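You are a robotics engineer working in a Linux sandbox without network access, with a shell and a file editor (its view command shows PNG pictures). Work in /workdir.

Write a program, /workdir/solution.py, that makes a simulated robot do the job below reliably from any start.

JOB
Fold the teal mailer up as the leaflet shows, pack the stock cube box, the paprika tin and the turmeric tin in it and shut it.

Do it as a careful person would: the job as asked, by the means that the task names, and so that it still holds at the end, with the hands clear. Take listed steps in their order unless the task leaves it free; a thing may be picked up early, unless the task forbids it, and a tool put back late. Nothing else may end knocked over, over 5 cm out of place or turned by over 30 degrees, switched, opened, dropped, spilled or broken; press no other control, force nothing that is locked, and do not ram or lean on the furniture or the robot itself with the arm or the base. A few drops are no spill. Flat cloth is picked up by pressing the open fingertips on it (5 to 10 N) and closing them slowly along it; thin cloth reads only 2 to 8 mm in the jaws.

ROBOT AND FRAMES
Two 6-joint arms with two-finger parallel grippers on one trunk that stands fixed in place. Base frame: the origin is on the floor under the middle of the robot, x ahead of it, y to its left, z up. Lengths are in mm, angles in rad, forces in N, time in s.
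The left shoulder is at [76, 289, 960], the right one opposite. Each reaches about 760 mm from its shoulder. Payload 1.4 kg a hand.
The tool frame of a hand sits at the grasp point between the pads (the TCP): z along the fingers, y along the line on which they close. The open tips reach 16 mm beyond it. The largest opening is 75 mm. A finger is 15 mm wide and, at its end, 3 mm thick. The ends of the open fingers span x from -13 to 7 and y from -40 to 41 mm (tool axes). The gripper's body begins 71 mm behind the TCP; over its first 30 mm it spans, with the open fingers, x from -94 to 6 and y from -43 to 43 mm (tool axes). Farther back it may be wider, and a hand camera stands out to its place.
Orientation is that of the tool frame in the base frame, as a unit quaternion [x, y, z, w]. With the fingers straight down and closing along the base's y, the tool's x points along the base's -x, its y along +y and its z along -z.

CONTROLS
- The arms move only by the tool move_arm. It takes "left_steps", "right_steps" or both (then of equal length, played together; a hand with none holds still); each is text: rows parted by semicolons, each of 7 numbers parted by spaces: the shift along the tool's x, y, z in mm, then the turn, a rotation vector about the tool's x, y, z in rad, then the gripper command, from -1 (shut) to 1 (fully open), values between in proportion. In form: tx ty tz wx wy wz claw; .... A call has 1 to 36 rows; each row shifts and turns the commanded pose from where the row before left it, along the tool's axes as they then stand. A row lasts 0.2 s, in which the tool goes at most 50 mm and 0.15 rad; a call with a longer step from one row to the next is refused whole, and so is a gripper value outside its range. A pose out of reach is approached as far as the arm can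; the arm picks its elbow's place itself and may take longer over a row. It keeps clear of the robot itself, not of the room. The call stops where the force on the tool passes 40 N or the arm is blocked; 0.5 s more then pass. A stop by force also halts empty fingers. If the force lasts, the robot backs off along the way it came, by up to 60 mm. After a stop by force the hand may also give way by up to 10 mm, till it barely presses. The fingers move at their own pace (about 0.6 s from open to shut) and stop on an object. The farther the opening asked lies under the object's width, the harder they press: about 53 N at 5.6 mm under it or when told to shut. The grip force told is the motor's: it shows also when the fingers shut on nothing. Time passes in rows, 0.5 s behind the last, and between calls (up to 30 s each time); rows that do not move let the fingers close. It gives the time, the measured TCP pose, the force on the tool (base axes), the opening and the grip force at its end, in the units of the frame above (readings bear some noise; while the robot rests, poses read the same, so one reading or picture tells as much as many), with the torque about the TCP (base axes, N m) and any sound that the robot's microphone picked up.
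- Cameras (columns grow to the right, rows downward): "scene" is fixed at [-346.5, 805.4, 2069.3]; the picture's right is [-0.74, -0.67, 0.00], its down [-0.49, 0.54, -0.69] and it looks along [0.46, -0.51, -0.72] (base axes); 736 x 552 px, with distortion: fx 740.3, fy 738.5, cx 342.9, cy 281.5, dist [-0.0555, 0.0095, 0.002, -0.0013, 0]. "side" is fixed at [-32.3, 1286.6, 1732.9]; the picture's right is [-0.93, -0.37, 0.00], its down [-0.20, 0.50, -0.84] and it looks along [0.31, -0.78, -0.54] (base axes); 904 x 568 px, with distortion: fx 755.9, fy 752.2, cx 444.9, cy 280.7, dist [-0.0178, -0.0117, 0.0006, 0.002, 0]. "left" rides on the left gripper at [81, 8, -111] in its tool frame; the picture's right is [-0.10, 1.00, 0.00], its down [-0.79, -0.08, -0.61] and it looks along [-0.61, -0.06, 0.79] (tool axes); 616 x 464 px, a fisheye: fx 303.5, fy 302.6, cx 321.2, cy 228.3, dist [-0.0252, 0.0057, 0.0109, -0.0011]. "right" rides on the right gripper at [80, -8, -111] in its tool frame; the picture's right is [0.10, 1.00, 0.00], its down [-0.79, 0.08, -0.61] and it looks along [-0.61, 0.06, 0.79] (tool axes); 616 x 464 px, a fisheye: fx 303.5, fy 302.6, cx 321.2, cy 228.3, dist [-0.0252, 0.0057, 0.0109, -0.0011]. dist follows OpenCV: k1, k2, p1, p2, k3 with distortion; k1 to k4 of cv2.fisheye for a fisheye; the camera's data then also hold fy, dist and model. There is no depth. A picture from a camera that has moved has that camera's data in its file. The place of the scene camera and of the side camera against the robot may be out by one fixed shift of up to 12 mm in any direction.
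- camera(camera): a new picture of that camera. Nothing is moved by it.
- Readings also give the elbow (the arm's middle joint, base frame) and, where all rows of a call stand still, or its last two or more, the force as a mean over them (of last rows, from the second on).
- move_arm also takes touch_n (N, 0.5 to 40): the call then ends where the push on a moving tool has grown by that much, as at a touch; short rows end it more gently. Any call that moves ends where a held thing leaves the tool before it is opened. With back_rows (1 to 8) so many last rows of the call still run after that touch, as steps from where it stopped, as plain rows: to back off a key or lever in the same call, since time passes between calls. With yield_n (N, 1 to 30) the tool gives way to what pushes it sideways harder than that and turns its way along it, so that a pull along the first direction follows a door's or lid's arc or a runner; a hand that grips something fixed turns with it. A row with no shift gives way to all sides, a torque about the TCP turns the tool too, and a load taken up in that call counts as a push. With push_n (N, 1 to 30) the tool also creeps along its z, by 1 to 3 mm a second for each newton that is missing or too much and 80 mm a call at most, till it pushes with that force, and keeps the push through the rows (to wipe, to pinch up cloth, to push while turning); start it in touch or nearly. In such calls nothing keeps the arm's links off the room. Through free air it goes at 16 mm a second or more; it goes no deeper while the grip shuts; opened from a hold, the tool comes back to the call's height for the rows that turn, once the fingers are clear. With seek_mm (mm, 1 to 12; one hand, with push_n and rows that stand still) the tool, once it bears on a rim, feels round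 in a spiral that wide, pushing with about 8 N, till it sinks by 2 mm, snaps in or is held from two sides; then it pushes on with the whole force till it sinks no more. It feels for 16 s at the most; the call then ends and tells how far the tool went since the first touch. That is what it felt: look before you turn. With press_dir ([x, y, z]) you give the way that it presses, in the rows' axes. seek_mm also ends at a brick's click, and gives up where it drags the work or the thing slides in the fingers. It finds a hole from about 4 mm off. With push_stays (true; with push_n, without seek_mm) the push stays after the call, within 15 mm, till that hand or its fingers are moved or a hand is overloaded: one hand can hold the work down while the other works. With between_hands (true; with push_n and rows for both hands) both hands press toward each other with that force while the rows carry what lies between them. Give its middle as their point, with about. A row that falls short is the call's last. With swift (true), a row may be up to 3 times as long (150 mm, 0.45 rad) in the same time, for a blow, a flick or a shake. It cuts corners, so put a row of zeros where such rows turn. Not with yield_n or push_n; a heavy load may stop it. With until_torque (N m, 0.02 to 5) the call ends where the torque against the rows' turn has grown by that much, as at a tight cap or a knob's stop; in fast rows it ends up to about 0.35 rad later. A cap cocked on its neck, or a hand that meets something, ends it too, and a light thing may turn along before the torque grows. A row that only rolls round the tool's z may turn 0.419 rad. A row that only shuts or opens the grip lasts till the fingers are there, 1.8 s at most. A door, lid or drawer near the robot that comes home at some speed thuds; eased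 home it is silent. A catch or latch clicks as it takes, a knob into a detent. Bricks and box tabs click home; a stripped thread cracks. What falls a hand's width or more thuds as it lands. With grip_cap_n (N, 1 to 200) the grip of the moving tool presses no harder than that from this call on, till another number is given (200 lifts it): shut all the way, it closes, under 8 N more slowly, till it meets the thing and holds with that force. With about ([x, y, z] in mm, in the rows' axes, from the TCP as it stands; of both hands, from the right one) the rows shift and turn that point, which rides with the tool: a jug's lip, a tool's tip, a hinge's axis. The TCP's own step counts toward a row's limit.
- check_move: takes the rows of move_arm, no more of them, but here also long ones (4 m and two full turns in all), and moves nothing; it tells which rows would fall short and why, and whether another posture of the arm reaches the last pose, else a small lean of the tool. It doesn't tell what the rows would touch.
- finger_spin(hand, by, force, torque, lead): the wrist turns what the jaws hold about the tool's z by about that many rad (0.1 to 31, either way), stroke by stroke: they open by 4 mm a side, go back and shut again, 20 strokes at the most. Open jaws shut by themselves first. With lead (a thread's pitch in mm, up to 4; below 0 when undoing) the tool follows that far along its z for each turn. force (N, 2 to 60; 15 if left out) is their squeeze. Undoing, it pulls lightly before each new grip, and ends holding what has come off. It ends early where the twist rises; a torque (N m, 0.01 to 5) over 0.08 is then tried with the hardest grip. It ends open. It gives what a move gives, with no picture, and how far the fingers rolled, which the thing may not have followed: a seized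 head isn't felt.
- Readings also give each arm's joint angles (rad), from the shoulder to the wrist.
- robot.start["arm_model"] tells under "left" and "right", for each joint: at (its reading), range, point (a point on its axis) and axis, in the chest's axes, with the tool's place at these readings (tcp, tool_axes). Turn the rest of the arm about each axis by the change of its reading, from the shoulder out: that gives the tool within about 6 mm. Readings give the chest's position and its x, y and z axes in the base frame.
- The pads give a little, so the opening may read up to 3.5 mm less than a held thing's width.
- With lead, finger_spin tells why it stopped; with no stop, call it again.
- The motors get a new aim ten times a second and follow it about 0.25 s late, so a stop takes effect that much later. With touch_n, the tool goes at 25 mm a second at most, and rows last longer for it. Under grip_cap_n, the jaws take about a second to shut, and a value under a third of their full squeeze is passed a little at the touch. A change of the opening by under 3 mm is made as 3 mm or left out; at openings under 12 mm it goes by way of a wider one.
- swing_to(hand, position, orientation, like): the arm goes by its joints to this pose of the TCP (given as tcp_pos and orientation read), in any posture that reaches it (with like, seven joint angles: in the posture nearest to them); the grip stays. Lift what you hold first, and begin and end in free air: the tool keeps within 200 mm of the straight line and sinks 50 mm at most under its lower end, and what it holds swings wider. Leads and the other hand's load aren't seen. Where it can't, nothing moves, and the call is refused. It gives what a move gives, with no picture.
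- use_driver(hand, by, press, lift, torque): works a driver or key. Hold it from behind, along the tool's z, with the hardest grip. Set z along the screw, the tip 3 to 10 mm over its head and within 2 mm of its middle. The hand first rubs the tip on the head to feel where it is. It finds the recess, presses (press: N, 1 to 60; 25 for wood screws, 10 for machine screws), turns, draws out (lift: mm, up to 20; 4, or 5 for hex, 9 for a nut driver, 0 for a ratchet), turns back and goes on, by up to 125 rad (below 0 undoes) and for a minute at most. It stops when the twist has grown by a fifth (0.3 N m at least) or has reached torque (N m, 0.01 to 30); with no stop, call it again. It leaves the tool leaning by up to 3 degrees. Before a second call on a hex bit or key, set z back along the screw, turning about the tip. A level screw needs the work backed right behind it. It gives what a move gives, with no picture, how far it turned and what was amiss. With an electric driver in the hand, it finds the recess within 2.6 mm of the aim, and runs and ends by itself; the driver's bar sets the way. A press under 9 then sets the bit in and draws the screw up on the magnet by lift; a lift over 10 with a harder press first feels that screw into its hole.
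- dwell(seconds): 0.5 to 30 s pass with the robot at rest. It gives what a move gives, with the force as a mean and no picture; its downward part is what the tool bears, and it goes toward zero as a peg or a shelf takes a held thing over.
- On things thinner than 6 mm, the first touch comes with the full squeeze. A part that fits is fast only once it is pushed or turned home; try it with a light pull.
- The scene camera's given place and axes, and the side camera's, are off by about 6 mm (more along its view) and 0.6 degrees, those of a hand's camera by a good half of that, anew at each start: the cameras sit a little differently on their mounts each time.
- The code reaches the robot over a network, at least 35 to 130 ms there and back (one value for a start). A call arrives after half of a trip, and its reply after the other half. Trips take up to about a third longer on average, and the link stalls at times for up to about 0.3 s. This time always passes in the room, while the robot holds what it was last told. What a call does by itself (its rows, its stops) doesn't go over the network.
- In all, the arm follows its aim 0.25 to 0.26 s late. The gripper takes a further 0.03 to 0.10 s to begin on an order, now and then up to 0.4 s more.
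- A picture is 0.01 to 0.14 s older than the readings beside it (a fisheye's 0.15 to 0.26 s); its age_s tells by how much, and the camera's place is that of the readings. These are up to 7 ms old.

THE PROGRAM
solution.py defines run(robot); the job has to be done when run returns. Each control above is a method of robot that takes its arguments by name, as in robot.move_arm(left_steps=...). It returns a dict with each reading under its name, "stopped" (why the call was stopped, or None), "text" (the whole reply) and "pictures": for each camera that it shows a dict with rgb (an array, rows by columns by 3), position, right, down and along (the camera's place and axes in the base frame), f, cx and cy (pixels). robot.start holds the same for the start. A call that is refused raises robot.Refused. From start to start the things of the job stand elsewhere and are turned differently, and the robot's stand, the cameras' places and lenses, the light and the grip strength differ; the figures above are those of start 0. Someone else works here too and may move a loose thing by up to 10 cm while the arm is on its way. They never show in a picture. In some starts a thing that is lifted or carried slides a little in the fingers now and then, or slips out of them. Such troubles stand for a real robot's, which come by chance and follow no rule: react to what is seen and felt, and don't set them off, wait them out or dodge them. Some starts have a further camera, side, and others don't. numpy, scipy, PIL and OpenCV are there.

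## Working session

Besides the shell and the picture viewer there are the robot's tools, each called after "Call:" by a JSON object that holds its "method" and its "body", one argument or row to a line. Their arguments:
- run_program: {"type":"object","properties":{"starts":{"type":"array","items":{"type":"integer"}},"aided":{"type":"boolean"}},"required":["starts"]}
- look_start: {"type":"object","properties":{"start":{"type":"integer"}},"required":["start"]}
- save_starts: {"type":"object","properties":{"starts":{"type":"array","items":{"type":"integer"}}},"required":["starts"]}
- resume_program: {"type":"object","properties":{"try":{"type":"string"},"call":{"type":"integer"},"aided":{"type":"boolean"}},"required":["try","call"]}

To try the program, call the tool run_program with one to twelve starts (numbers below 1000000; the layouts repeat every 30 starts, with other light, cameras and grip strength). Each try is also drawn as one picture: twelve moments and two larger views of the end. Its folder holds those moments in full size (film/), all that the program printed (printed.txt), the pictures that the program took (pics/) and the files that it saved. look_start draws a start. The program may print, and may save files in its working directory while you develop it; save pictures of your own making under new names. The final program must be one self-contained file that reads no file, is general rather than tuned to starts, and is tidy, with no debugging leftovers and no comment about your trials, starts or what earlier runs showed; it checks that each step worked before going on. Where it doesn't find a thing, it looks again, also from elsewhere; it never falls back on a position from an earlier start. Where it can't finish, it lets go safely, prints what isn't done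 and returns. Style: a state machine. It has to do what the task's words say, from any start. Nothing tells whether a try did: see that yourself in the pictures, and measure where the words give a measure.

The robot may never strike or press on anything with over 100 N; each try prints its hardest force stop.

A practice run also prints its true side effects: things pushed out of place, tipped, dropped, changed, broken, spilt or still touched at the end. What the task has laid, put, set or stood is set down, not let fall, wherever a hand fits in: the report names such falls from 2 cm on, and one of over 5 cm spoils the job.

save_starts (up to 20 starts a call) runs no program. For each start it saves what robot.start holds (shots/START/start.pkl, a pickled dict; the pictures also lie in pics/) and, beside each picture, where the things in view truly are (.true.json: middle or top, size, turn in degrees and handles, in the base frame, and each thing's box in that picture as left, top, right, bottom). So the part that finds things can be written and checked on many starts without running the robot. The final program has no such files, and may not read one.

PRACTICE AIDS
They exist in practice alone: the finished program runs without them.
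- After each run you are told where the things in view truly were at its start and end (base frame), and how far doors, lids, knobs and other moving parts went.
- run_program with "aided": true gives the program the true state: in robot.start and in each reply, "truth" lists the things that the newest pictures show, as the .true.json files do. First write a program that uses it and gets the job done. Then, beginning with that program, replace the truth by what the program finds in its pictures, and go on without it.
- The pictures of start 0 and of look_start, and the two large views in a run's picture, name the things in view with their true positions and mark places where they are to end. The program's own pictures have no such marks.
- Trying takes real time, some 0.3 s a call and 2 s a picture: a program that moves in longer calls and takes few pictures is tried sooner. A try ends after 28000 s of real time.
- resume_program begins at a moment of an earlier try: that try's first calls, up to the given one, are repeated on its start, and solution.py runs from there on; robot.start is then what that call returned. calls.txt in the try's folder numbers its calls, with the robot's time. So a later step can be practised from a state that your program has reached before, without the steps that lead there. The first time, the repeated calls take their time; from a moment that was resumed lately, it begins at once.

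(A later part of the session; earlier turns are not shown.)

View /tmp/a.png

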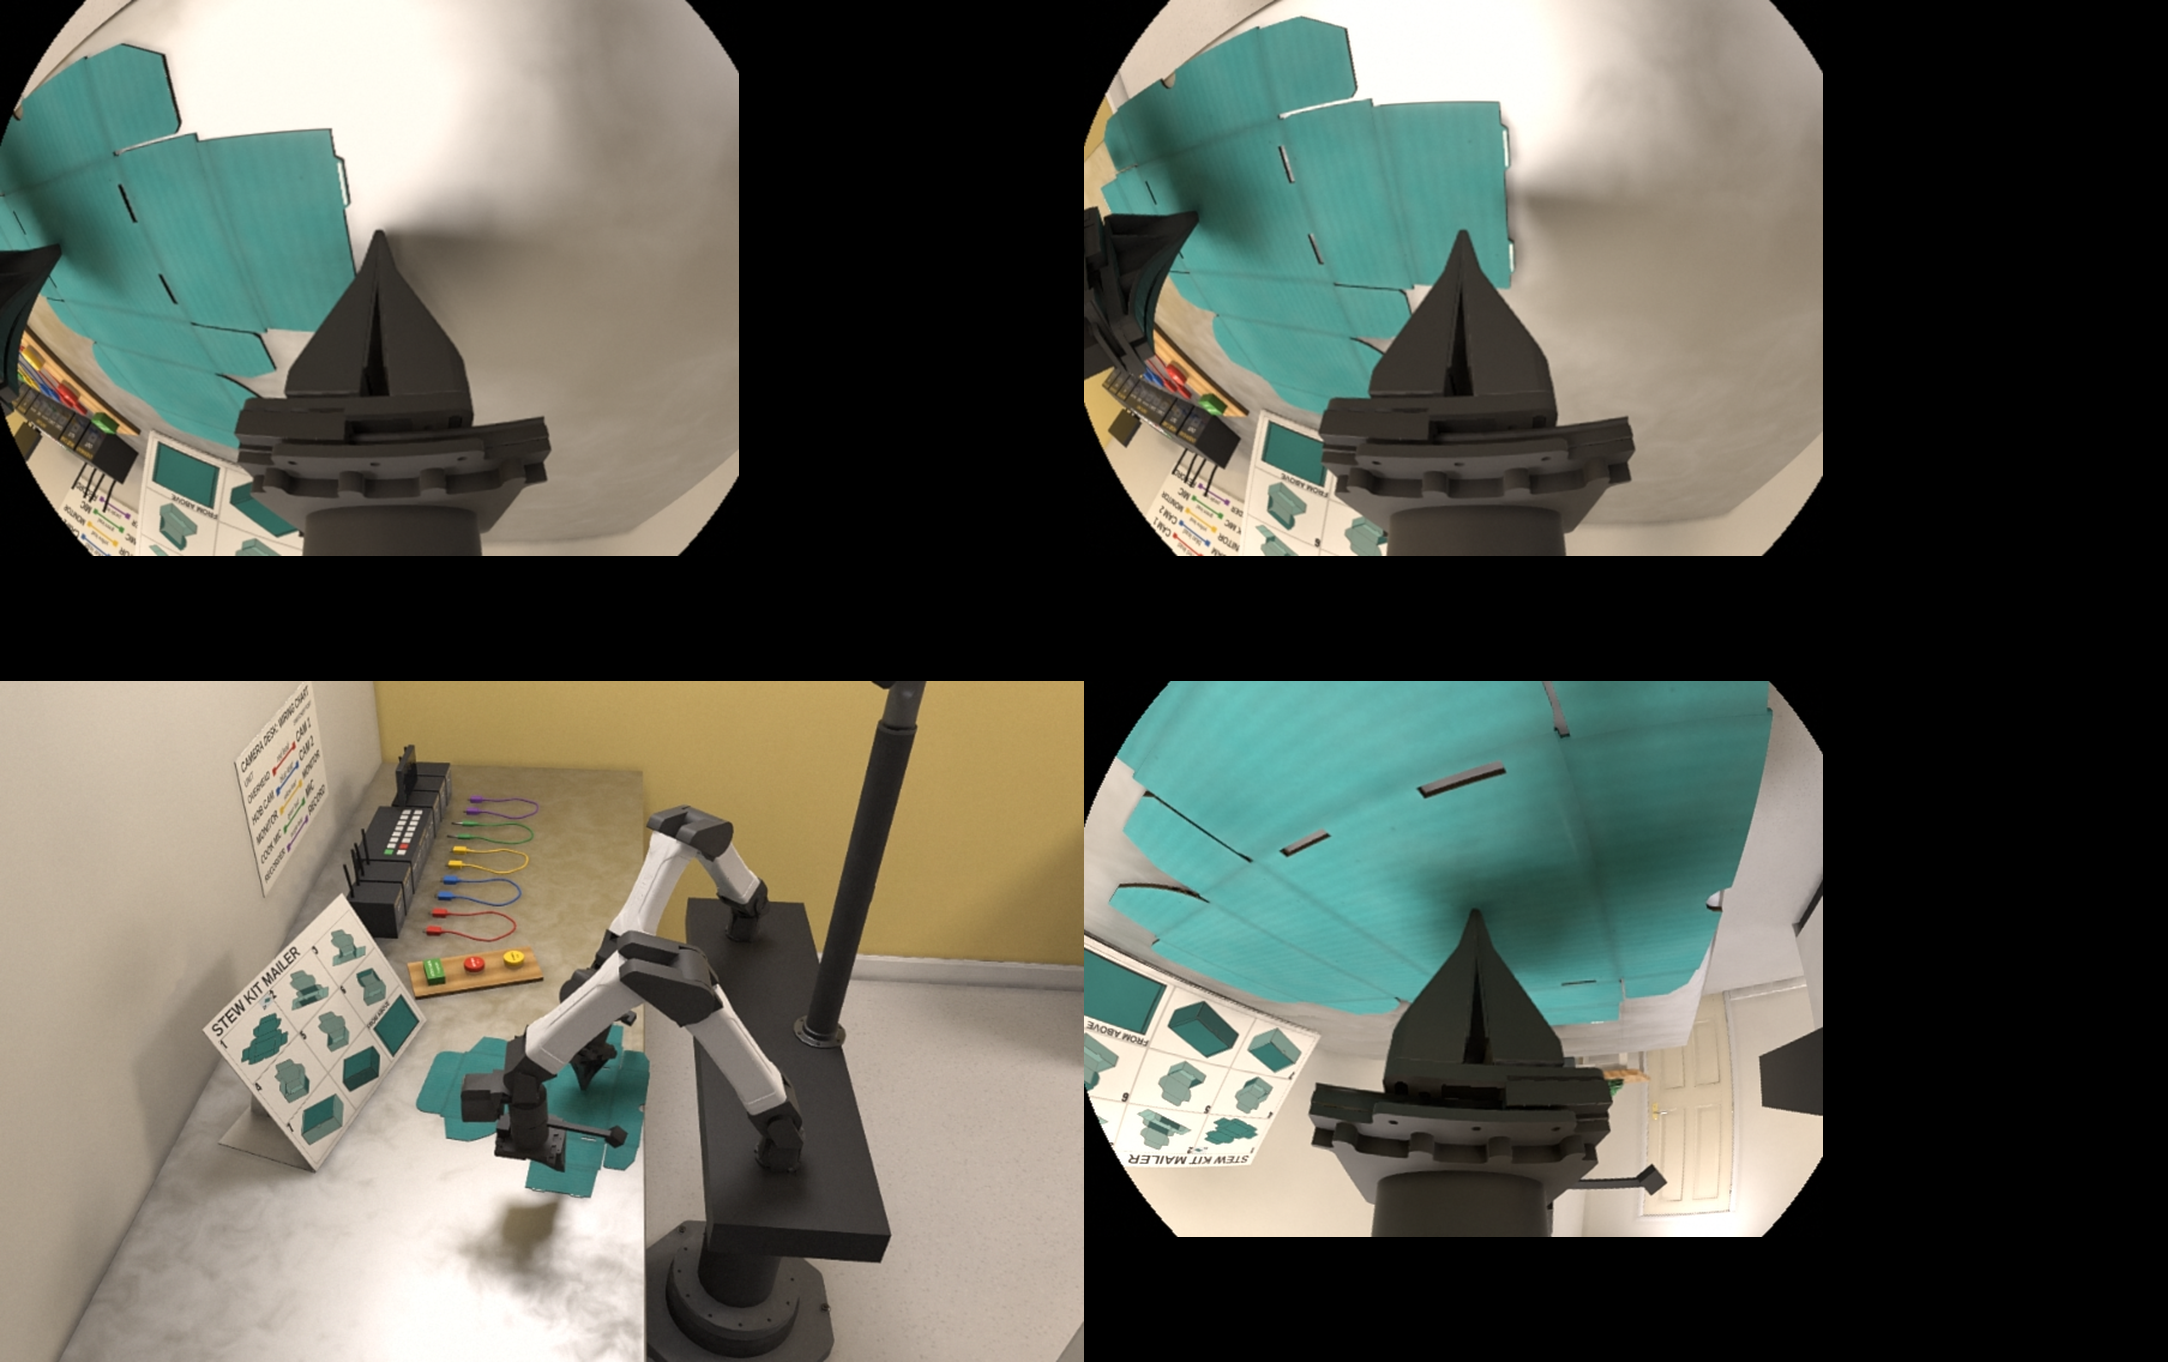

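```bash
cd /workdir && ls && ls src runs && wc -l src/*.py && cat src/a_geom.py src/c_arm.py
```

```text
e1.py
e2.py
e3.py
e4.py
e5.py
mk.sh
mont.py
parts.py
pics
rect.py
runs
shots
solution.py
src
start0
summ.py
t1.py
t10.py
t11.py
t12.py
t2.py
t3.py
t4.py
t5.py
t6.py
t7.py
t8.py
t9.py
x_cal.py
x_util.py
runs:
003_start4
004_start0
004_start11
005_start11
006_start11
007_start11
008_start11

src:
a_geom.py
b_cam.py
c_arm.py
cam.py
d_flat.py
fing.py
fit0.py
lib0.py
z_dev.py
  144 src/a_geom.py
  122 src/b_cam.py
  160 src/c_arm.py
   39 src/cam.py
   69 src/d_flat.py
   20 src/fing.py
   41 src/fit0.py
   84 src/lib0.py
   29 src/z_dev.py
  708 total
import numpy as np
import cv2
from scipy.ndimage import map_coordinates
from scipy.optimize import least_squares
from scipy.spatial.transform import Rotation


# ---------------------------------------------------------------- geometry

def vec(*values):
    return np.array(values, float)


def unit(v):
    return np.asarray(v, float) / np.linalg.norm(v)


def turn(rotvec):
    return cv2.Rodrigues(np.asarray(rotvec, float))[0]


def rotvec(R):
    return Rotation.from_matrix(R).as_rotvec()


def rx(degrees):
    return turn([np.radians(degrees), 0, 0])


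def ry(degrees):
    return turn([0, np.radians(degrees), 0])


def rz(degrees):
    return turn([0, 0, np.radians(degrees)])


def pose(R=None, p=(0, 0, 0)):
    T = np.eye(4)
    if R is not None:
        T[:3, :3] = R
    T[:3, 3] = p
    return T


def nudge(x):
    """The pose made of a shift x[:3] and a rotation vector x[3:6]."""
    return pose(turn(x[3:6]), x[:3])


def inverse(T):
    return pose(T[:3, :3].T, -T[:3, :3].T @ T[:3, 3])


def carry(T, points):
    return np.asarray(points, float) @ T[:3, :3].T + T[:3, 3]


def blend(A, B, t):
    w = rotvec(A[:3, :3].T @ B[:3, :3])
    return pose(A[:3, :3] @ turn(w * t), A[:3, 3] * (1 - t) + B[:3, 3] * t)


def apart(A, B):
    """Distance in mm and angle in rad between two poses."""
    cosine = (np.trace(A[:3, :3].T @ B[:3, :3]) - 1) / 2
    return np.linalg.norm(A[:3, 3] - B[:3, 3]), np.arccos(np.clip(cosine, -1, 1))


def sind(degrees):
    return np.sin(np.radians(degrees))


def cosd(degrees):
    return np.cos(np.radians(degrees))


# ---------------------------------------------------------------- kinematics

SIDE = {'left': 1, 'right': -1}
OTHER = {'left': 'right', 'right': 'left'}
DOWN = np.diag([-1.0, 1.0, -1.0])
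TIP = vec(0, 0, 16)
LIMITS = np.array([[-2.583, 3.019], [-1.536, 2.059], [0.42, 3.054],
                   [-1.536, 1.536], [0.035, 3.107], [-2.059, 2.059]])


class Chain:
    """One arm as built: joint axes with all joints at zero, and both ways of solving it."""

    def __init__(self, side):
        y = 300.0 * side
        self.side = side
        self.shoulder = vec(60, y, 960)
        self.points = np.array([[60, y, 919], [80, y, 960], [80, y, 1224],
                                [20, y, 1469], [20, y, 1543], [20, y, 1543]])
        self.axes = np.array([[0, 0, -side], [0, 1, 0], [0, 1, 0],
                              [0, 1, 0], [-side, 0, 0], [0, 1, 0]], float)
        self.tool = pose(np.array([[1, 0, 0], [0, 0, -side], [0, side, 0]]),
                         [64, y - 166.3 * side, 1543])

    def forward(self, q):
        """The tool's pose, and a point on each joint's axis with its direction."""
        T, points, axes = np.eye(4), [], []
        for p, a, angle in zip(self.points, self.axes, q):
            points.append(T[:3, :3] @ p + T[:3, 3])
            axes.append(T[:3, :3] @ a)
            R = turn(a * angle)
            T = T @ pose(R, p - R @ p)
        return T @ self.tool, np.array(points), np.array(axes)

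    def solve(self, T):
        """Joint angles for a tool pose; beyond reach the elbow comes out past its limit."""
        x, z, upper, lower = T[:3, 0], T[:3, 2], 264.0, 252.24
        wrist = T[:3, 3] - 44 * x - 166.3 * z - self.shoulder
        heading = np.arctan2(wrist[1], wrist[0])
        out = vec(np.cos(heading), np.sin(heading), 0)
        lean = np.arccos(np.clip(-self.side * (z[1] * out[0] - z[0] * out[1]), -1, 1))
        pitch = np.arctan2(z @ out, z[2]) % (2 * np.pi)
        r, h = wrist @ out - 20 - 74 * np.sin(pitch), wrist[2] - 74 * np.cos(pitch)
        cosine = (r * r + h * h - upper ** 2 - lower ** 2) / (2 * upper * lower)
        bend = np.arccos(max(cosine, -1)) if cosine <= 1 else 1 - cosine
        lift = np.arctan2(r, h) - np.arctan2(lower * np.sin(bend), upper + lower * np.cos(bend))
        elbow = bend + np.arctan2(60, 245)
        level = out * np.cos(pitch) - vec(0, 0, np.sin(pitch))
        roll = -self.side * np.arctan2(z @ np.cross(level, x), level @ x)
        return vec(-self.side * heading, lift, elbow, pitch - lift - elbow, lean, roll)

    def load(self, q):
        """Roughly the torque of the arm's own weight on each joint, in N m."""
        T, points, axes = self.forward(q)
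        masses = ((1, (points[1] + points[2]) / 2, 1.2), (2, (points[2] + points[3]) / 2, 0.9),
                  (3, points[4], 0.8), (5, carry(T, (-34, 0, -96)), 0.75))
        torque = np.zeros(6)
        for last, at, kg in masses:
            arm = at - points[:last + 1]
            a = axes[:last + 1]
            torque[:last + 1] += 0.00981 * kg * (a[:, 1] * arm[:, 0] - a[:, 0] * arm[:, 1])
        return torque


def leeway(q):
    """How far the nearest joint is from its limit, in rad."""
    return min((q - LIMITS[:, 0]).min(), (LIMITS[:, 1] - q).min())


# ---------------------------------------------------------------- arms

FRICTION = np.radians([0.22, 0.72, 0.42, 0.30, 0.38, 0.32])
STIFFNESS = vec(80, 80, 80, 40, 15, 15)
ERROR_SIZE = np.r_[np.radians([1.0, 1.5, 1.5, 3, 3, 5]), [4, 4, 4], np.radians([0.5, 0.5, 0.5]),
                   np.radians([0.01, 0.1, 0.2, 0.4, 0.4, 0.1]), np.radians([0.08] * 6)]


class Trouble(Exception):
    """A step did not work out."""


class Arm:
    """One arm with its calibration. Poses are true poses; joint angles are the motors' readings."""

    def __init__(self, hand, reading):
        self.hand = hand
        self.chain = Chain(SIDE[hand])
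        self.errors = np.zeros(len(ERROR_SIZE))
        self.mount = MOUNTS[hand]
        self.note(reading)
        self.rebase()
        self.claw = float(np.clip(self.width / 37.5 - 1, -1, 1))

    def note(self, reading):
        self.read = pose(Rotation.from_quat(reading[self.hand + '_orientation']).as_matrix(),
                         reading[self.hand + '_tcp_pos'])
        self.q = np.delete(reading[self.hand + '_joint angles'], 2)
        self.width = reading[self.hand + '_gripper_width']
        self.force = vec(*reading[self.hand + '_ft_force'])

    def rebase(self):
        """Take the place where the arm stands for its command."""
        self.sent, self.aim = self.read, self.q.copy()
        self.lead, self.push = np.zeros(6), np.zeros(3)

    def strain(self):
        """On which side of its play each joint lies, from -1 to 1."""
        return np.clip((self.chain.solve(self.sent) - self.q) / (0.5 * FRICTION), -1, 1)

    def stand(self, errors):
        return pose(p=self.chain.shoulder) @ nudge(errors[6:12]) @ pose(p=-self.chain.shoulder)

    def true_pose(self, q, strain, errors=None, load=None):
        e = self.errors if errors is None else errors
        load = self.chain.load(q) if load is None else load
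        return self.stand(e) @ self.chain.forward(q + e[:6] + e[12:18] * load + e[18:] * strain)[0]

    def joints_for(self, T):
        e = self.errors
        q = self.chain.solve(inverse(self.stand(e)) @ T) - e[:6]
        return q - e[12:18] * self.chain.load(q)

    @property
    def now(self):
        return self.true_pose(self.q, self.strain())

    @property
    def meant(self):
        return self.true_pose(self.aim, np.zeros(6))

    def order(self, q, push):
        """The pose to command so that the joints come to q while the fingertips push with a force."""
        self.lead = np.clip(self.lead + (q - self.aim) / np.radians(0.12), -1, 1)
        self.aim, self.push = q, push
        T, points, axes = self.chain.forward(q)
        torque = np.cross(axes, carry(T, TIP) - points) @ push / 1000
        return self.chain.forward(q + (FRICTION - self.errors[18:]) * self.lead + torque / STIFFNESS)[0]


class Step:
    """A waypoint: a tool pose, the force that the fingertips exert there, and the opening in mm."""

    def __init__(self, T, push=(0, 0, 0), width=None):
        self.T, self.push, self.width = T, vec(*push), width


class Body:
    """Both arms, moved along paths of true poses."""

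    def __init__(self, robot):
        self.robot = robot
        self.reading = robot.start
        self.arms = {hand: Arm(hand, robot.start) for hand in SIDE}
        self.sounds = []

    def __getitem__(self, hand):
        return self.arms[hand]

    def hear(self, reading):
        self.reading = reading
        for arm in self.arms.values():
            arm.note(reading)
        self.sounds += [line for line in reading['text'].split('\n') if 'sound' in line or 'heard' in line]

    def play(self, rows, **options):
        """Play rows of (joints, push, claw) for each hand; False if the robot stopped the move."""
        orders = {}
        for hand, path in rows.items():
            orders[hand] = [(self[hand].order(q, push), claw) for q, push, claw in path]
        fine = {hand: [] for hand in rows}
        last = {hand: self[hand].sent for hand in rows}
        for i in range(len(next(iter(orders.values())))):
            gaps = [apart(last[hand], orders[hand][i][0]) for hand in rows]
            parts = int(max(max(mm / 48, rad / 0.145) for mm, rad in gaps)) + 1
            for hand in rows:
                T, claw = orders[hand][i]
                fine[hand] += [(blend(last[hand], T, (k + 1) / parts), claw) for k in range(parts)]
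                last[hand] = T
        for first in range(0, len(next(iter(fine.values()))), 36):
            steps = {}
            for hand, path in fine.items():
                arm, text = self[hand], []
                for T, claw in path[first:first + 36]:
                    D = inverse(arm.sent) @ T
                    text.append(' '.join(f'{v:.5f}' for v in (*D[:3, 3], *rotvec(D[:3, :3]), claw)))
                    arm.sent, arm.claw = T, claw
                steps[hand + '_steps'] = ';'.join(text)
            self.hear(self.robot.move_arm(**steps, **options))
            if self.reading['stopped']:
                for hand in rows:
                    self[hand].rebase()
                return False
        return True

    def move(self, paths, speed=90, spin=0.6, by_joints=False, **options):
        """Take hands through lists of waypoints, in step with each other."""
        paths = {hand: [s if isinstance(s, Step) else Step(s) for s in (p if isinstance(p, list) else [p])]
                 for hand, p in paths.items()}
        rows = {hand: [] for hand in paths}
        last = {hand: (self[hand].meant, self[hand].aim, self[hand].push, self[hand].claw) for hand in paths}
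        for i in range(max(map(len, paths.values()))):
            goals = {hand: path[min(i, len(path) - 1)] for hand, path in paths.items()}
            count = 1
            for hand, goal in goals.items():
                mm, rad = apart(last[hand][0], goal.T)
                newton = np.linalg.norm(goal.push - last[hand][2])
                count = max(count, int(np.ceil(max(mm / speed, rad / spin, newton / 15) / 0.2)))
            for hand, goal in goals.items():
                T, q, push, claw = last[hand]
                end = self[hand].joints_for(goal.T)
                shut = claw if goal.width is None else float(np.clip(goal.width / 37.5 - 1, -1, 1))
                for t in np.arange(1, count + 1) / count:
                    joints = q + (end - q) * t if by_joints else self[hand].joints_for(blend(T, goal.T, t))
                    if leeway(joints) < min(0.0, leeway(q)):
                        raise Trouble(f'the {hand} hand cannot reach {np.round(goal.T[:3, 3])}')
                    rows[hand].append((joints, push + (goal.push - push) * t, claw + (shut - claw) * t))
                last[hand] = (goal.T, end, goal.push, shut)
        return self.play(rows, **options)

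    def look(self, camera):
        view = View(self.robot.camera(camera=camera)['pictures'][camera])
        view.name = camera
        if camera in SIDE:
            arm = self[camera]
            view.q, view.strain, view.width = arm.q.copy(), arm.strain(), arm.width
            view.pose = arm.now @ arm.mount
        return view
```

```bash
cd /workdir && cat src/b_cam.py src/d_flat.py src/z_dev.py x_cal.py x_util.py e5.py mk.sh
```

```text
# ---------------------------------------------------------------- cameras

MOUNTS = {'left': nudge(vec(80.4, 7.8, -111.1, -0.497, -0.547, 1.601)),
          'right': nudge(vec(80.3, -8.0, -111.0, -0.534, -0.484, 1.415))}


class View:
    """A picture with its lens and the pose of its camera."""

    def __init__(self, picture):
        self.rgb = np.asarray(picture['rgb'])
        self.focal = vec(picture['f'], picture.get('fy', picture['f']))
        self.centre = vec(picture['cx'], picture['cy'])
        self.dist = np.r_[picture.get('dist', []), np.zeros(5)][:5]
        self.fisheye = picture.get('model') == 'fisheye'
        u, _, vt = np.linalg.svd(np.array([picture[k] for k in ('right', 'down', 'along')], float).T)
        self.pose = pose(u @ vt, picture['position'])
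        self.size = self.rgb.shape[1::-1]
        colour = self.rgb.astype(np.float32)
        red, green, blue = colour.transpose(2, 0, 1)
        self.light = colour.mean(2)
        self.teal = (np.minimum(green, 1.15 * blue) - red) / (self.light + 10)

    def lens(self, X):
        """Pixels of points given in the camera's own axes."""
        d = self.dist
        if self.fisheye:
            r = np.hypot(X[..., 0], X[..., 1]) + 1e-9
            angle = np.minimum(np.arctan2(r, X[..., 2]), 1.9)
            s = angle * angle
            flat = X[..., :2] * (angle * (1 + s * (d[0] + s * (d[1] + s * (d[2] + s * d[3])))) / r)[..., None]
        else:
            depth = np.maximum(X[..., 2], 1.0)
            a, b = X[..., 0] / depth, X[..., 1] / depth
            s = np.minimum(a * a + b * b, 2.0)
            k = 1 + s * (d[0] + s * (d[1] + s * d[4]))
            flat = np.stack([a * k + 2 * d[2] * a * b + d[3] * (s + 2 * a * a),
                             b * k + 2 * d[3] * a * b + d[2] * (s + 2 * b * b)], -1)
        return flat * self.focal + self.centre

    def project(self, points, camera=None):
        camera = self.pose if camera is None else camera
        return self.lens((np.asarray(points, float) - camera[:3, 3]) @ camera[:3, :3])

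    def rays(self, pixels):
        """Directions of pixels, in the camera's own axes."""
        pixels = np.asarray(pixels, float).reshape(-1, 2)
        flat = (pixels - self.centre) / self.focal
        guess = flat.copy()
        for _ in range(8):
            r = np.linalg.norm(guess, axis=1, keepdims=True) + 1e-9
            if self.fisheye:
                X = np.c_[guess / r * np.sin(r), np.cos(r)]
            else:
                X = np.c_[guess, np.ones(len(guess))] / np.sqrt(1 + r * r)
            guess += flat - (self.lens(X) - self.centre) / self.focal
        return X

    def on_plane(self, pixels, height):
        rays = self.rays(pixels) @ self.pose[:3, :3].T
        return self.pose[:3, 3] + rays * ((height - self.pose[2, 3]) / rays[:, 2:])


def sample(image, pixels, outside=0.0):
    return map_coordinates(image, [pixels[..., 1], pixels[..., 0]], order=1, cval=outside)


def across(view, points, along, camera):
    """Pixels of points on edges, and the edges' unit normals in the picture."""
    pixels = view.project(points, camera)
    tangent = view.project(points + along, camera) - pixels
    normal = np.c_[-tangent[:, 1], tangent[:, 0]]
    return pixels, normal / (np.linalg.norm(normal, axis=1, keepdims=True) + 1e-9)


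def find_steps(image, pixels, normals, reach):
    """Along each normal the strongest rise of the image: offset, height, and the values either side."""
    offsets = np.arange(-reach - 1.5, reach + 1.6, 0.25)
    line = sample(image, pixels[:, None] + offsets[None, :, None] * normals[:, None])
    rise = line[:, 12:] - line[:, :-12]
    best = rise.argmax(1)
    rows = np.arange(len(best))
    window = line[rows[:, None], best[:, None] + np.arange(13)]
    height = rise[rows, best] * (best > 0) * (best < rise.shape[1] - 1)
    share = np.clip((window - window[:, :1]) / np.maximum(height, 1e-6)[:, None], 0, 1)
    where = offsets[best] + 0.25 * (12.5 - share.sum(1))
    return where, height, window[:, 0], window[:, -1]


FINGER_EDGES = (((-6.2, 37.5, 14.6), (-32.1, 37.5, -21.4), 14, -1),
                ((3.9, 37.5, 14.6), (-3.8, 37.5, 14.6), 5, -1),
                ((5.6, 41.3, 13.0), (5.6, 44.4, -4.4), 14, 1),
                ((5.6, 38.2, 14.6), (5.6, 39.5, 14.6), 3, 0))


def find_mount(view, nominal):
    """How a hand camera sits on its tool, from the outline of the open fingertips."""
    points, along, outward = [], [], []
    for side in (-1, 1):
        for a, b, count, facing in FINGER_EDGES:
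            a, b = vec(*a) * (1, side, 1), vec(*b) * (1, side, 1)
            points += list(a + np.linspace(0.05, 0.95, count)[:, None] * (b - a))
            along += [unit(b - a)] * count
            outward += [facing * side] * count
    points, along, outward = np.array(points), np.array(along), np.array(outward)
    x, green = np.zeros(6), view.rgb[..., 1].astype(np.float32)
    for reach in (14, 7, 3, 2):
        pixels, normals = across(view, points, along, nominal @ nudge(x))
        normals *= np.where(outward != 0, np.sign(normals[:, 0] * outward), -np.sign(normals[:, 1]))[:, None]
        where, height, dark, _ = find_steps(np.log(green + 30), pixels, normals, reach)
        if reach < 4:
            where = find_steps(green, pixels, normals, reach)[0]
        good = (height > 0.25) & (dark < np.log(140))
        seen = pixels + where[:, None] * normals

        def misfit(x):
            off = ((view.project(points, nominal @ nudge(x)) - seen) * normals).sum(1)
            return np.r_[off * good / 0.4, x[:3] / 3, x[3:] / 0.005]
        x = least_squares(misfit, x, loss='soft_l1').x
    return x if good.mean() > 0.6 else None


HALF_OUTLINE = [(-117, 10), (-117, 95), (-114.5, 95), (-112, 127), (-99, 150), (-66, 150), (-64, 148), (-64, 97),
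                (-60, 97), (-60, 157), (-56, 157), (-53, 219), (53, 219), (56, 157), (60, 157), (60, 97), (64, 97),
                (64, 148), (66, 150), (99, 150), (112, 127), (114.5, 95), (117, 95), (117, 88), (121, 88),
                (125, 101), (135, 114), (150, 126), (167, 136), (207, 136), (224, 88), (232, 88), (232, 83), (265, 83), (277, 77), (283, 63)]
OUTLINE = np.array(HALF_OUTLINE + [(u, -v) for u, v in HALF_OUTLINE[::-1]], float)
CARD = 2.5
TABLE = 740.0


def outline_points():
    points, along = [], []
    for a, b in zip(OUTLINE[:-1], OUTLINE[1:]):
        length = np.linalg.norm(b - a)
        slit = max(abs(abs(a[0]) - 62), abs(abs(b[0]) - 62)) < 3
        if length > 22 and not slit:
            t = np.arange(3, length - 2, 4)[:, None] / length
            points += list(a + t * (b - a))
            along += [(b - a) / length] * len(t)
    count = len(points)
    return np.c_[points, np.full(count, CARD)], np.c_[along, np.zeros(count)]


def camera_over_blank(view, camera, reaches=(30, 18, 9, 4, 2, 2)):
    """Refine a camera's pose in the flat blank's frame. Gives the pose, its weight and the count of edge points."""
    points, along = outline_points()
    x = np.zeros(6)
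    for reach in reaches:
        guess = camera @ nudge(x)
        pixels, normals = across(view, points, along, guess)
        inward = view.project(points - np.cross((0, 0, 1), along), guess) - pixels
        normals *= np.sign((inward * normals).sum(1))[:, None]
        where, height, _, _ = find_steps(view.teal, pixels, normals, reach)
        seen = pixels + where[:, None] * normals
        good = (height > 0.12) & (sample(view.light, seen - 3 * normals) > 0.9 * sample(view.light, seen + 3 * normals))
        if good.sum() < 30:
            return camera, None, 0

        def misfit(x):
            off = ((view.project(points[good], camera @ nudge(x)) - seen[good]) * normals[good]).sum(1)
            return np.r_[off, x[:3] / 30, x[3:] / 0.2]
        fit = least_squares(misfit, x, loss='cauchy', f_scale=max(0.6, reach / 5))
        x = fit.x
    spread = np.linalg.inv(fit.jac.T @ fit.jac) * 0.5 ** 2 + np.diag([0.3 ** 2] * 3 + [0.002 ** 2] * 3)
    return camera @ nudge(x), np.linalg.cholesky(np.linalg.inv(spread)).T, int((abs(fit.fun[:-6]) < 0.8).sum())


def frame_of(place):
    return pose(rz(place[2]), (place[0], place[1], TABLE))


def calibrate(body, shots, place):
    """Fit both arms' errors and the blank's place to pictures of the flat blank."""
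    size = len(ERROR_SIZE)
    loads = [body[view.name].chain.load(view.q) for view, _, _ in shots]

    def misfit(x):
        blank, out = frame_of(place + x[:3]), [x[3:], x[:3] / 100]
        for (view, camera, weight), load in zip(shots, loads):
            arm = body[view.name]
            errors = (x[3:3 + size] if view.name == 'left' else x[3 + size:]) * ERROR_SIZE
            D = inverse(blank @ camera) @ arm.true_pose(view.q, view.strain, errors, load) @ arm.mount
            out.append(weight @ np.r_[D[:3, 3], cv2.Rodrigues(D[:3, :3])[0].ravel()])
        return np.concatenate(out)
    fit = least_squares(misfit, np.zeros(3 + 2 * size), loss='soft_l1', f_scale=2.0, max_nfev=25)
    body['left'].errors = fit.x[3:3 + size] * ERROR_SIZE
    body['right'].errors = fit.x[3 + size:] * ERROR_SIZE
    return place + fit.x[:3], np.sqrt(np.mean(fit.fun[3 + 2 * size:] ** 2))


# ---- development aids
import pickle, os, sys
np.set_printoptions(precision=1, suppress=True, linewidth=200)
SHORT={'front wall':'F','back wall':'B','left front ear':'eLF','right front ear':'eRF','left back ear':'eLB','right back ear':'eRB','left outer wall':'oL','right outer wall':'oR','left wall top':'tL','right wall top':'tR','left inner wall':'iL','right inner wall':'iR','lid':'lid','left lid wing':'wL','right lid wing':'wR','tuck flap':'flap'}
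def truth(r):
    return {t['name'].replace('teal mailer ',''):t for t in r.get('truth') or []}
def tline(r):
    T=truth(r);m=T.get('teal mailer');s=''
    if m: s=f"M({m['centre'][0]:.0f},{m['centre'][1]:.0f},{m['centre'][2]:.0f},{m['yaw']+90:.0f},t{m['tilt']})"
    return s+' '+' '.join(f"{k}={T[n]['now']:.0f}" for n,k in SHORT.items() if n in T and abs(T[n]['now'])>=1)
class Counted:
    def __init__(s,robot,n=0): s._r=robot;s.n=n;s.start=robot.start;s.Refused=robot.Refused;s.last=robot.start
    def __getattr__(s,k):
        f=getattr(s._r,k)
        def g(**a):
            s.n+=1;s.last=f(**a);return s.last
        return g
def checkpoint(name,body,**more):
    r=body.robot;body.robot=None;rd=body.reading;body.reading=None
    pickle.dump(dict(n=r.n,arms={h:{k:v for k,v in a.__dict__.items() if k!='chain'} for h,a in body.arms.items()},**more),open(f'ck_{name}.pkl','wb'));body.robot=r;body.reading=rd
    print(f'CHECKPOINT {name} call {r.n}')
def restore(robot,path):
    d=pickle.load(open('/workdir/runs/'+path,'rb'));robot=Counted(robot,d['n'])
    if 'left_tcp_pos' not in robot.start: robot.start=robot.dwell(seconds=0.5)
    body=Body(robot)
    for h in SIDE: body[h].__dict__.update(d['arms'][h])
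    return body,d
PARK={h:pose(DOWN,[270,400*SIDE[h],950]) for h in SIDE}
def quick_cal(robot):
    robot=Counted(robot);b=Body(robot);m=truth(robot.start)['teal mailer'];place=vec(*m['centre'][:2],m['yaw']+90);rng=np.random.default_rng(1)
    b.move({'right':PARK['right']},speed=240,by_joints=True);shots=[];M=frame_of(place)
    for h in SIDE:
        n=0;ms=[];s=SIDE[h];C=[]
        while len(C)<8:
            R=rz(rng.uniform(-70,70)-s*10+(20 if s<0 else 0))@ry(rng.uniform(-40,15))@rx(rng.uniform(-25,25))@DOWN
            T=pose(R,M[:3,3]+[rng.uniform(-60,90),rng.uniform(-120,120),rng.uniform(70,130)])
            if leeway(b[h].joints_for(T))>.12: C.append(T)
        while C:
            T=C.pop(np.argmin([np.abs(b[h].joints_for(T)-b[h].q).max() for T in C]))
            b.move({h:[T,T]},speed=200,spin=.7,by_joints=True);v=b.look(h)
            cam,w,n=camera_over_blank(v,inverse(M)@v.pose);x=find_mount(v,MOUNTS[h])
            if x is not None: ms.append(x)
            if n>60: shots.append((v,cam,w))
        b[h].mount=MOUNTS[h]@nudge(np.median(ms,0))
        b.move({h:PARK[h]},speed=240,by_joints=True)
    p,rms=calibrate(b,shots,place);print('place',place,p,'rms',rms,len(shots))
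    for h in SIDE: print(h,b[h].errors/ERROR_SIZE)
    return b,p
def tool(yaw,tilt,roll=0): return rz(yaw)@rx(roll)@ry(-tilt)@DOWN
def at(M,p,R,pt=TIP): return M@pose(R,vec(*p)-R@pt)
def low(R,w=0):
    # the lowest corner of the closed tips, as a tool point
    C=np.array([[x,y,16] for x in(-5,6) for y in(-3-w/2,3+w/2)]);return (C@R.T)[:,2].min()-(R@TIP)[2]
def mk(b,M):
    def rep(tag,h):
        a=b[h];print(tag,h[0],'tip',carry(inverse(M)@a.now,TIP),'F',a.force@M[:3,:3],tline(b.robot.last),b.reading['stopped'] or '',*b.sounds);b.sounds.clear()
    return rep
def run(robot):
    b,d=restore(robot,'007_start11/ck_cal.pkl');M=frame_of(d['place']);rep=mk(b,M);W=M[:3,:3]
    R=tool(60,30);b.move({'right':Step(at(M,(0,-20,60),R),width=0)},speed=200,by_joints=True)
    b.move({'right':[at(M,(0,-20,6),R),Step(at(M,(0,-20,5),R),(0,0,-12))]},speed=50)
    R=tool(0,0,-10);z=-low(R)
    b.move({'left':Step(at(M,(0,235,50),R),width=0)},speed=200,by_joints=True)
    b.move({'left':[at(M,(0,232,z+3),R),Step(at(M,(0,232,z),R),(0,0,-1.5))]},speed=40);b.look('left');rep('down','left')
    b.move({'left':[Step(at(M,(0,222,z),R),W@(0,-1,-1)),Step(at(M,(0,222,z),R),W@(0,-3,0))]},speed=20);rep('in','left')
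    for h in(3,6,10,15,25,40):
        th=np.degrees(np.arcsin(h/121));b.move({'left':Step(at(M,(0,98+121*cosd(th)+3,z+h),R),W@(0,-3,0))},speed=20);rep(f'up{h}','left')
    b.look('left');b.look('side');b.look('right')
#!/bin/bash
# mk.sh exp.py : experiment program = library + aids + experiment
cat src/[a-y]_*.py src/z_dev.py "$@" > solution.py
```

View /workdir/start0/pics/000_side.png

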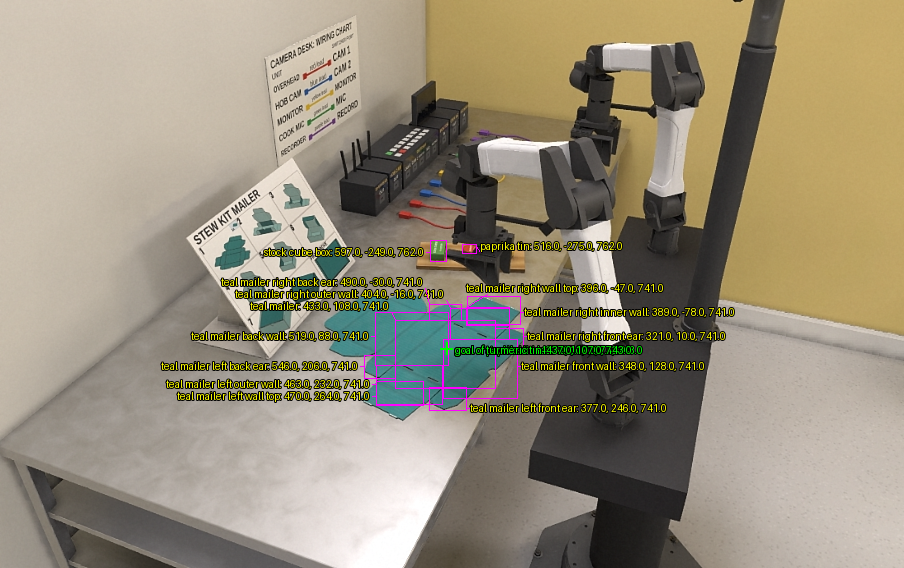

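```bash
cd /workdir && ls runs/008_start11 runs/008_start11/pics; cat runs/008_start11/printed.txt; cat shots/11/pics/*side.true.json 2>/dev/null | head -150 || ls shots/11
```

```text
runs/008_start11:
calls.txt
film
film.png
pics
printed.txt
solution.py

runs/008_start11/pics:
049_left.json
049_left.png
059_left.json
059_left.png
060_side.json
060_side.png
061_right.json
061_right.png
down l tip [ -2.9 230.8  -0.1] F [-0.8  1.8  4.7] M(364,84,741,-6,t0)  
in l tip [ -0.8 218.6   0.8] F [ 2.2  2.6 -0.2] M(364,84,741,-6,t0)  
up3 l tip [ -1.  219.3   2.4] F [-2.5  0.8 -0.9] M(364,84,741,-6,t0)  
up6 l tip [ -0.7 218.6   5.1] F [ 0.5  2.  -2.6] M(364,84,741,-6,t0) oL=2 
up10 l tip [  1.8 211.8  12.1] F [ 2.3  1.3 -2.6] M(364,84,741,-6,t0)  
up15 l tip [  0.9 211.5  16.9] F [ 1.2  0.3 -2.3] M(364,84,741,-6,t0)  
up25 l tip [ -1.2 208.5  25.4] F [-0.8  0.2 -1.7] M(364,84,741,-6,t0)  
up40 l tip [ -1.3 203.5  40.9] F [ 0.7  0.3 -2.5] M(364,84,741,-6,t0)  
{"time_s": 0.0, "things": [{"name": "teal mailer", "centre": [364.0, 84.0, 741.0], "size": [196.0, 118.0, 3.0], "yaw": -96.0, "tilt": 0, "foot_top_z": [740.0, 743.0], "box": [447, 315, 517, 386]}, {"name": "stock cube box", "centre": [683.0, -249.0, 762.0], "size": [68.0, 36.0, 20.0], "yaw": -71.0, "tilt": 0, "foot_top_z": [752.0, 772.0], "box": [352, 231, 371, 254]}, {"name": "teal mailer inside", "top": [368.0, 84.0, 743.0], "size": [152.0, 91.0], "yaw": -96.0}, {"name": "paprika tin", "centre": [603.0, -277.0, 762.0], "size": [44.0, 44.0, 20.0], "yaw": -71.0, "tilt": 0, "foot_top_z": [752.0, 772.0], "box": [386, 230, 404, 245]}, {"name": "turmeric tin", "centre": [523.0, -305.0, 762.0], "size": [44.0, 44.0, 20.0], "yaw": -71.0, "tilt": 0, "foot_top_z": [752.0, 772.0], "box": [420, 225, 437, 240]}, {"name": "teal mailer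 front wall", "centre": [277.0, 93.0, 741.0], "moves": "turns", "axis": [0.1, 0.99, 0.0], "pivot": [305.0, 90.0, 741.0], "now": 0.0, "shut_open": [90.0, 0.0], "box": [504, 323, 543, 389]}, {"name": "teal mailer right front ear", "centre": [265.0, -27.0, 741.0], "handles": [[267.0, -48.0, 741.0]], "moves": "turns", "axis": [-0.99, 0.1, 0.0], "pivot": [266.0, -1.0, 741.0], "now": -0.0, "shut_open": [90.0, 0.0], "box": [518, 308, 542, 326]}, {"name": "teal mailer right outer wall", "centre": [351.0, -43.0, 741.0], "moves": "turns", "axis": [-0.99, 0.1, 0.0], "pivot": [354.0, -14.0, 741.0], "now": -0.0, "shut_open": [90.0, 0.0], "box": [464, 299, 520, 322]}, {"name": "teal mailer right wall top", "centre": [347.0, -75.0, 741.0], "moves": "turns", "axis": [-0.99, 0.1, 0.0], "pivot": [348.0, -71.0, 741.0], "now": 0.0, "shut_open": [90.0, 0.0], "box": [470, 297, 519, 305]}, {"name": "teal mailer right inner wall", "centre": [344.0, -107.0, 741.0], "handles": [[342.0, -127.0, 741.0]], "moves": "turns", "axis": [-0.99, 0.1, 0.0], "pivot": [347.0, -78.0, 741.0], "now": 0.0, "shut_open": [90.0, 0.0], "box": [470, 282, 520, 303]}, {"name": "teal mailer left front ear", "centre": [290.0, 214.0, 741.0], "handles": [[297.0, 234.0, 741.0]], "moves": "turns", "axis": [0.99, -0.1, 0.0], "pivot": [286.0, 188.0, 741.0], "now": -0.0, "shut_open": [90.0, 0.0], "box": [503, 385, 532, 408]}, {"name": "teal mailer back wall", "centre": [452.0, 75.0, 741.0], "moves": "turns", "axis": [-0.1, -0.99, 0.0], "pivot": [423.0, 78.0, 741.0], "now": -0.0, "shut_open": [90.0, 0.0], "box": [419, 313, 463, 377]}, {"name": "teal mailer right back ear", "centre": [437.0, -45.0, 741.0], "handles": [[431.0, -66.0, 741.0]], "moves": "turns", "axis": [-0.99, 0.1, 0.0], "pivot": [442.0, -20.0, 741.0], "now": 0.0, "shut_open":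 [90.0, 0.0], "box": [439, 299, 466, 316]}, {"name": "teal mailer left outer wall", "centre": [377.0, 211.0, 741.0], "moves": "turns", "axis": [0.99, -0.1, 0.0], "pivot": [374.0, 182.0, 741.0], "now": -0.0, "shut_open": [90.0, 0.0], "box": [441, 378, 504, 408]}, {"name": "teal mailer left wall top", "centre": [381.0, 243.0, 741.0], "moves": "turns", "axis": [0.99, -0.1, 0.0], "pivot": [380.0, 240.0, 741.0], "now": 0.0, "shut_open": [90.0, 0.0], "box": [442, 399, 499, 410]}, {"name": "teal mailer left back ear", "centre": [463.0, 195.0, 741.0], "handles": [[461.0, 217.0, 741.0]], "moves": "turns", "axis": [0.99, -0.1, 0.0], "pivot": [462.0, 169.0, 741.0], "now": 0.0, "shut_open": [90.0, 0.0], "box": [418, 373, 446, 397]}]}
```

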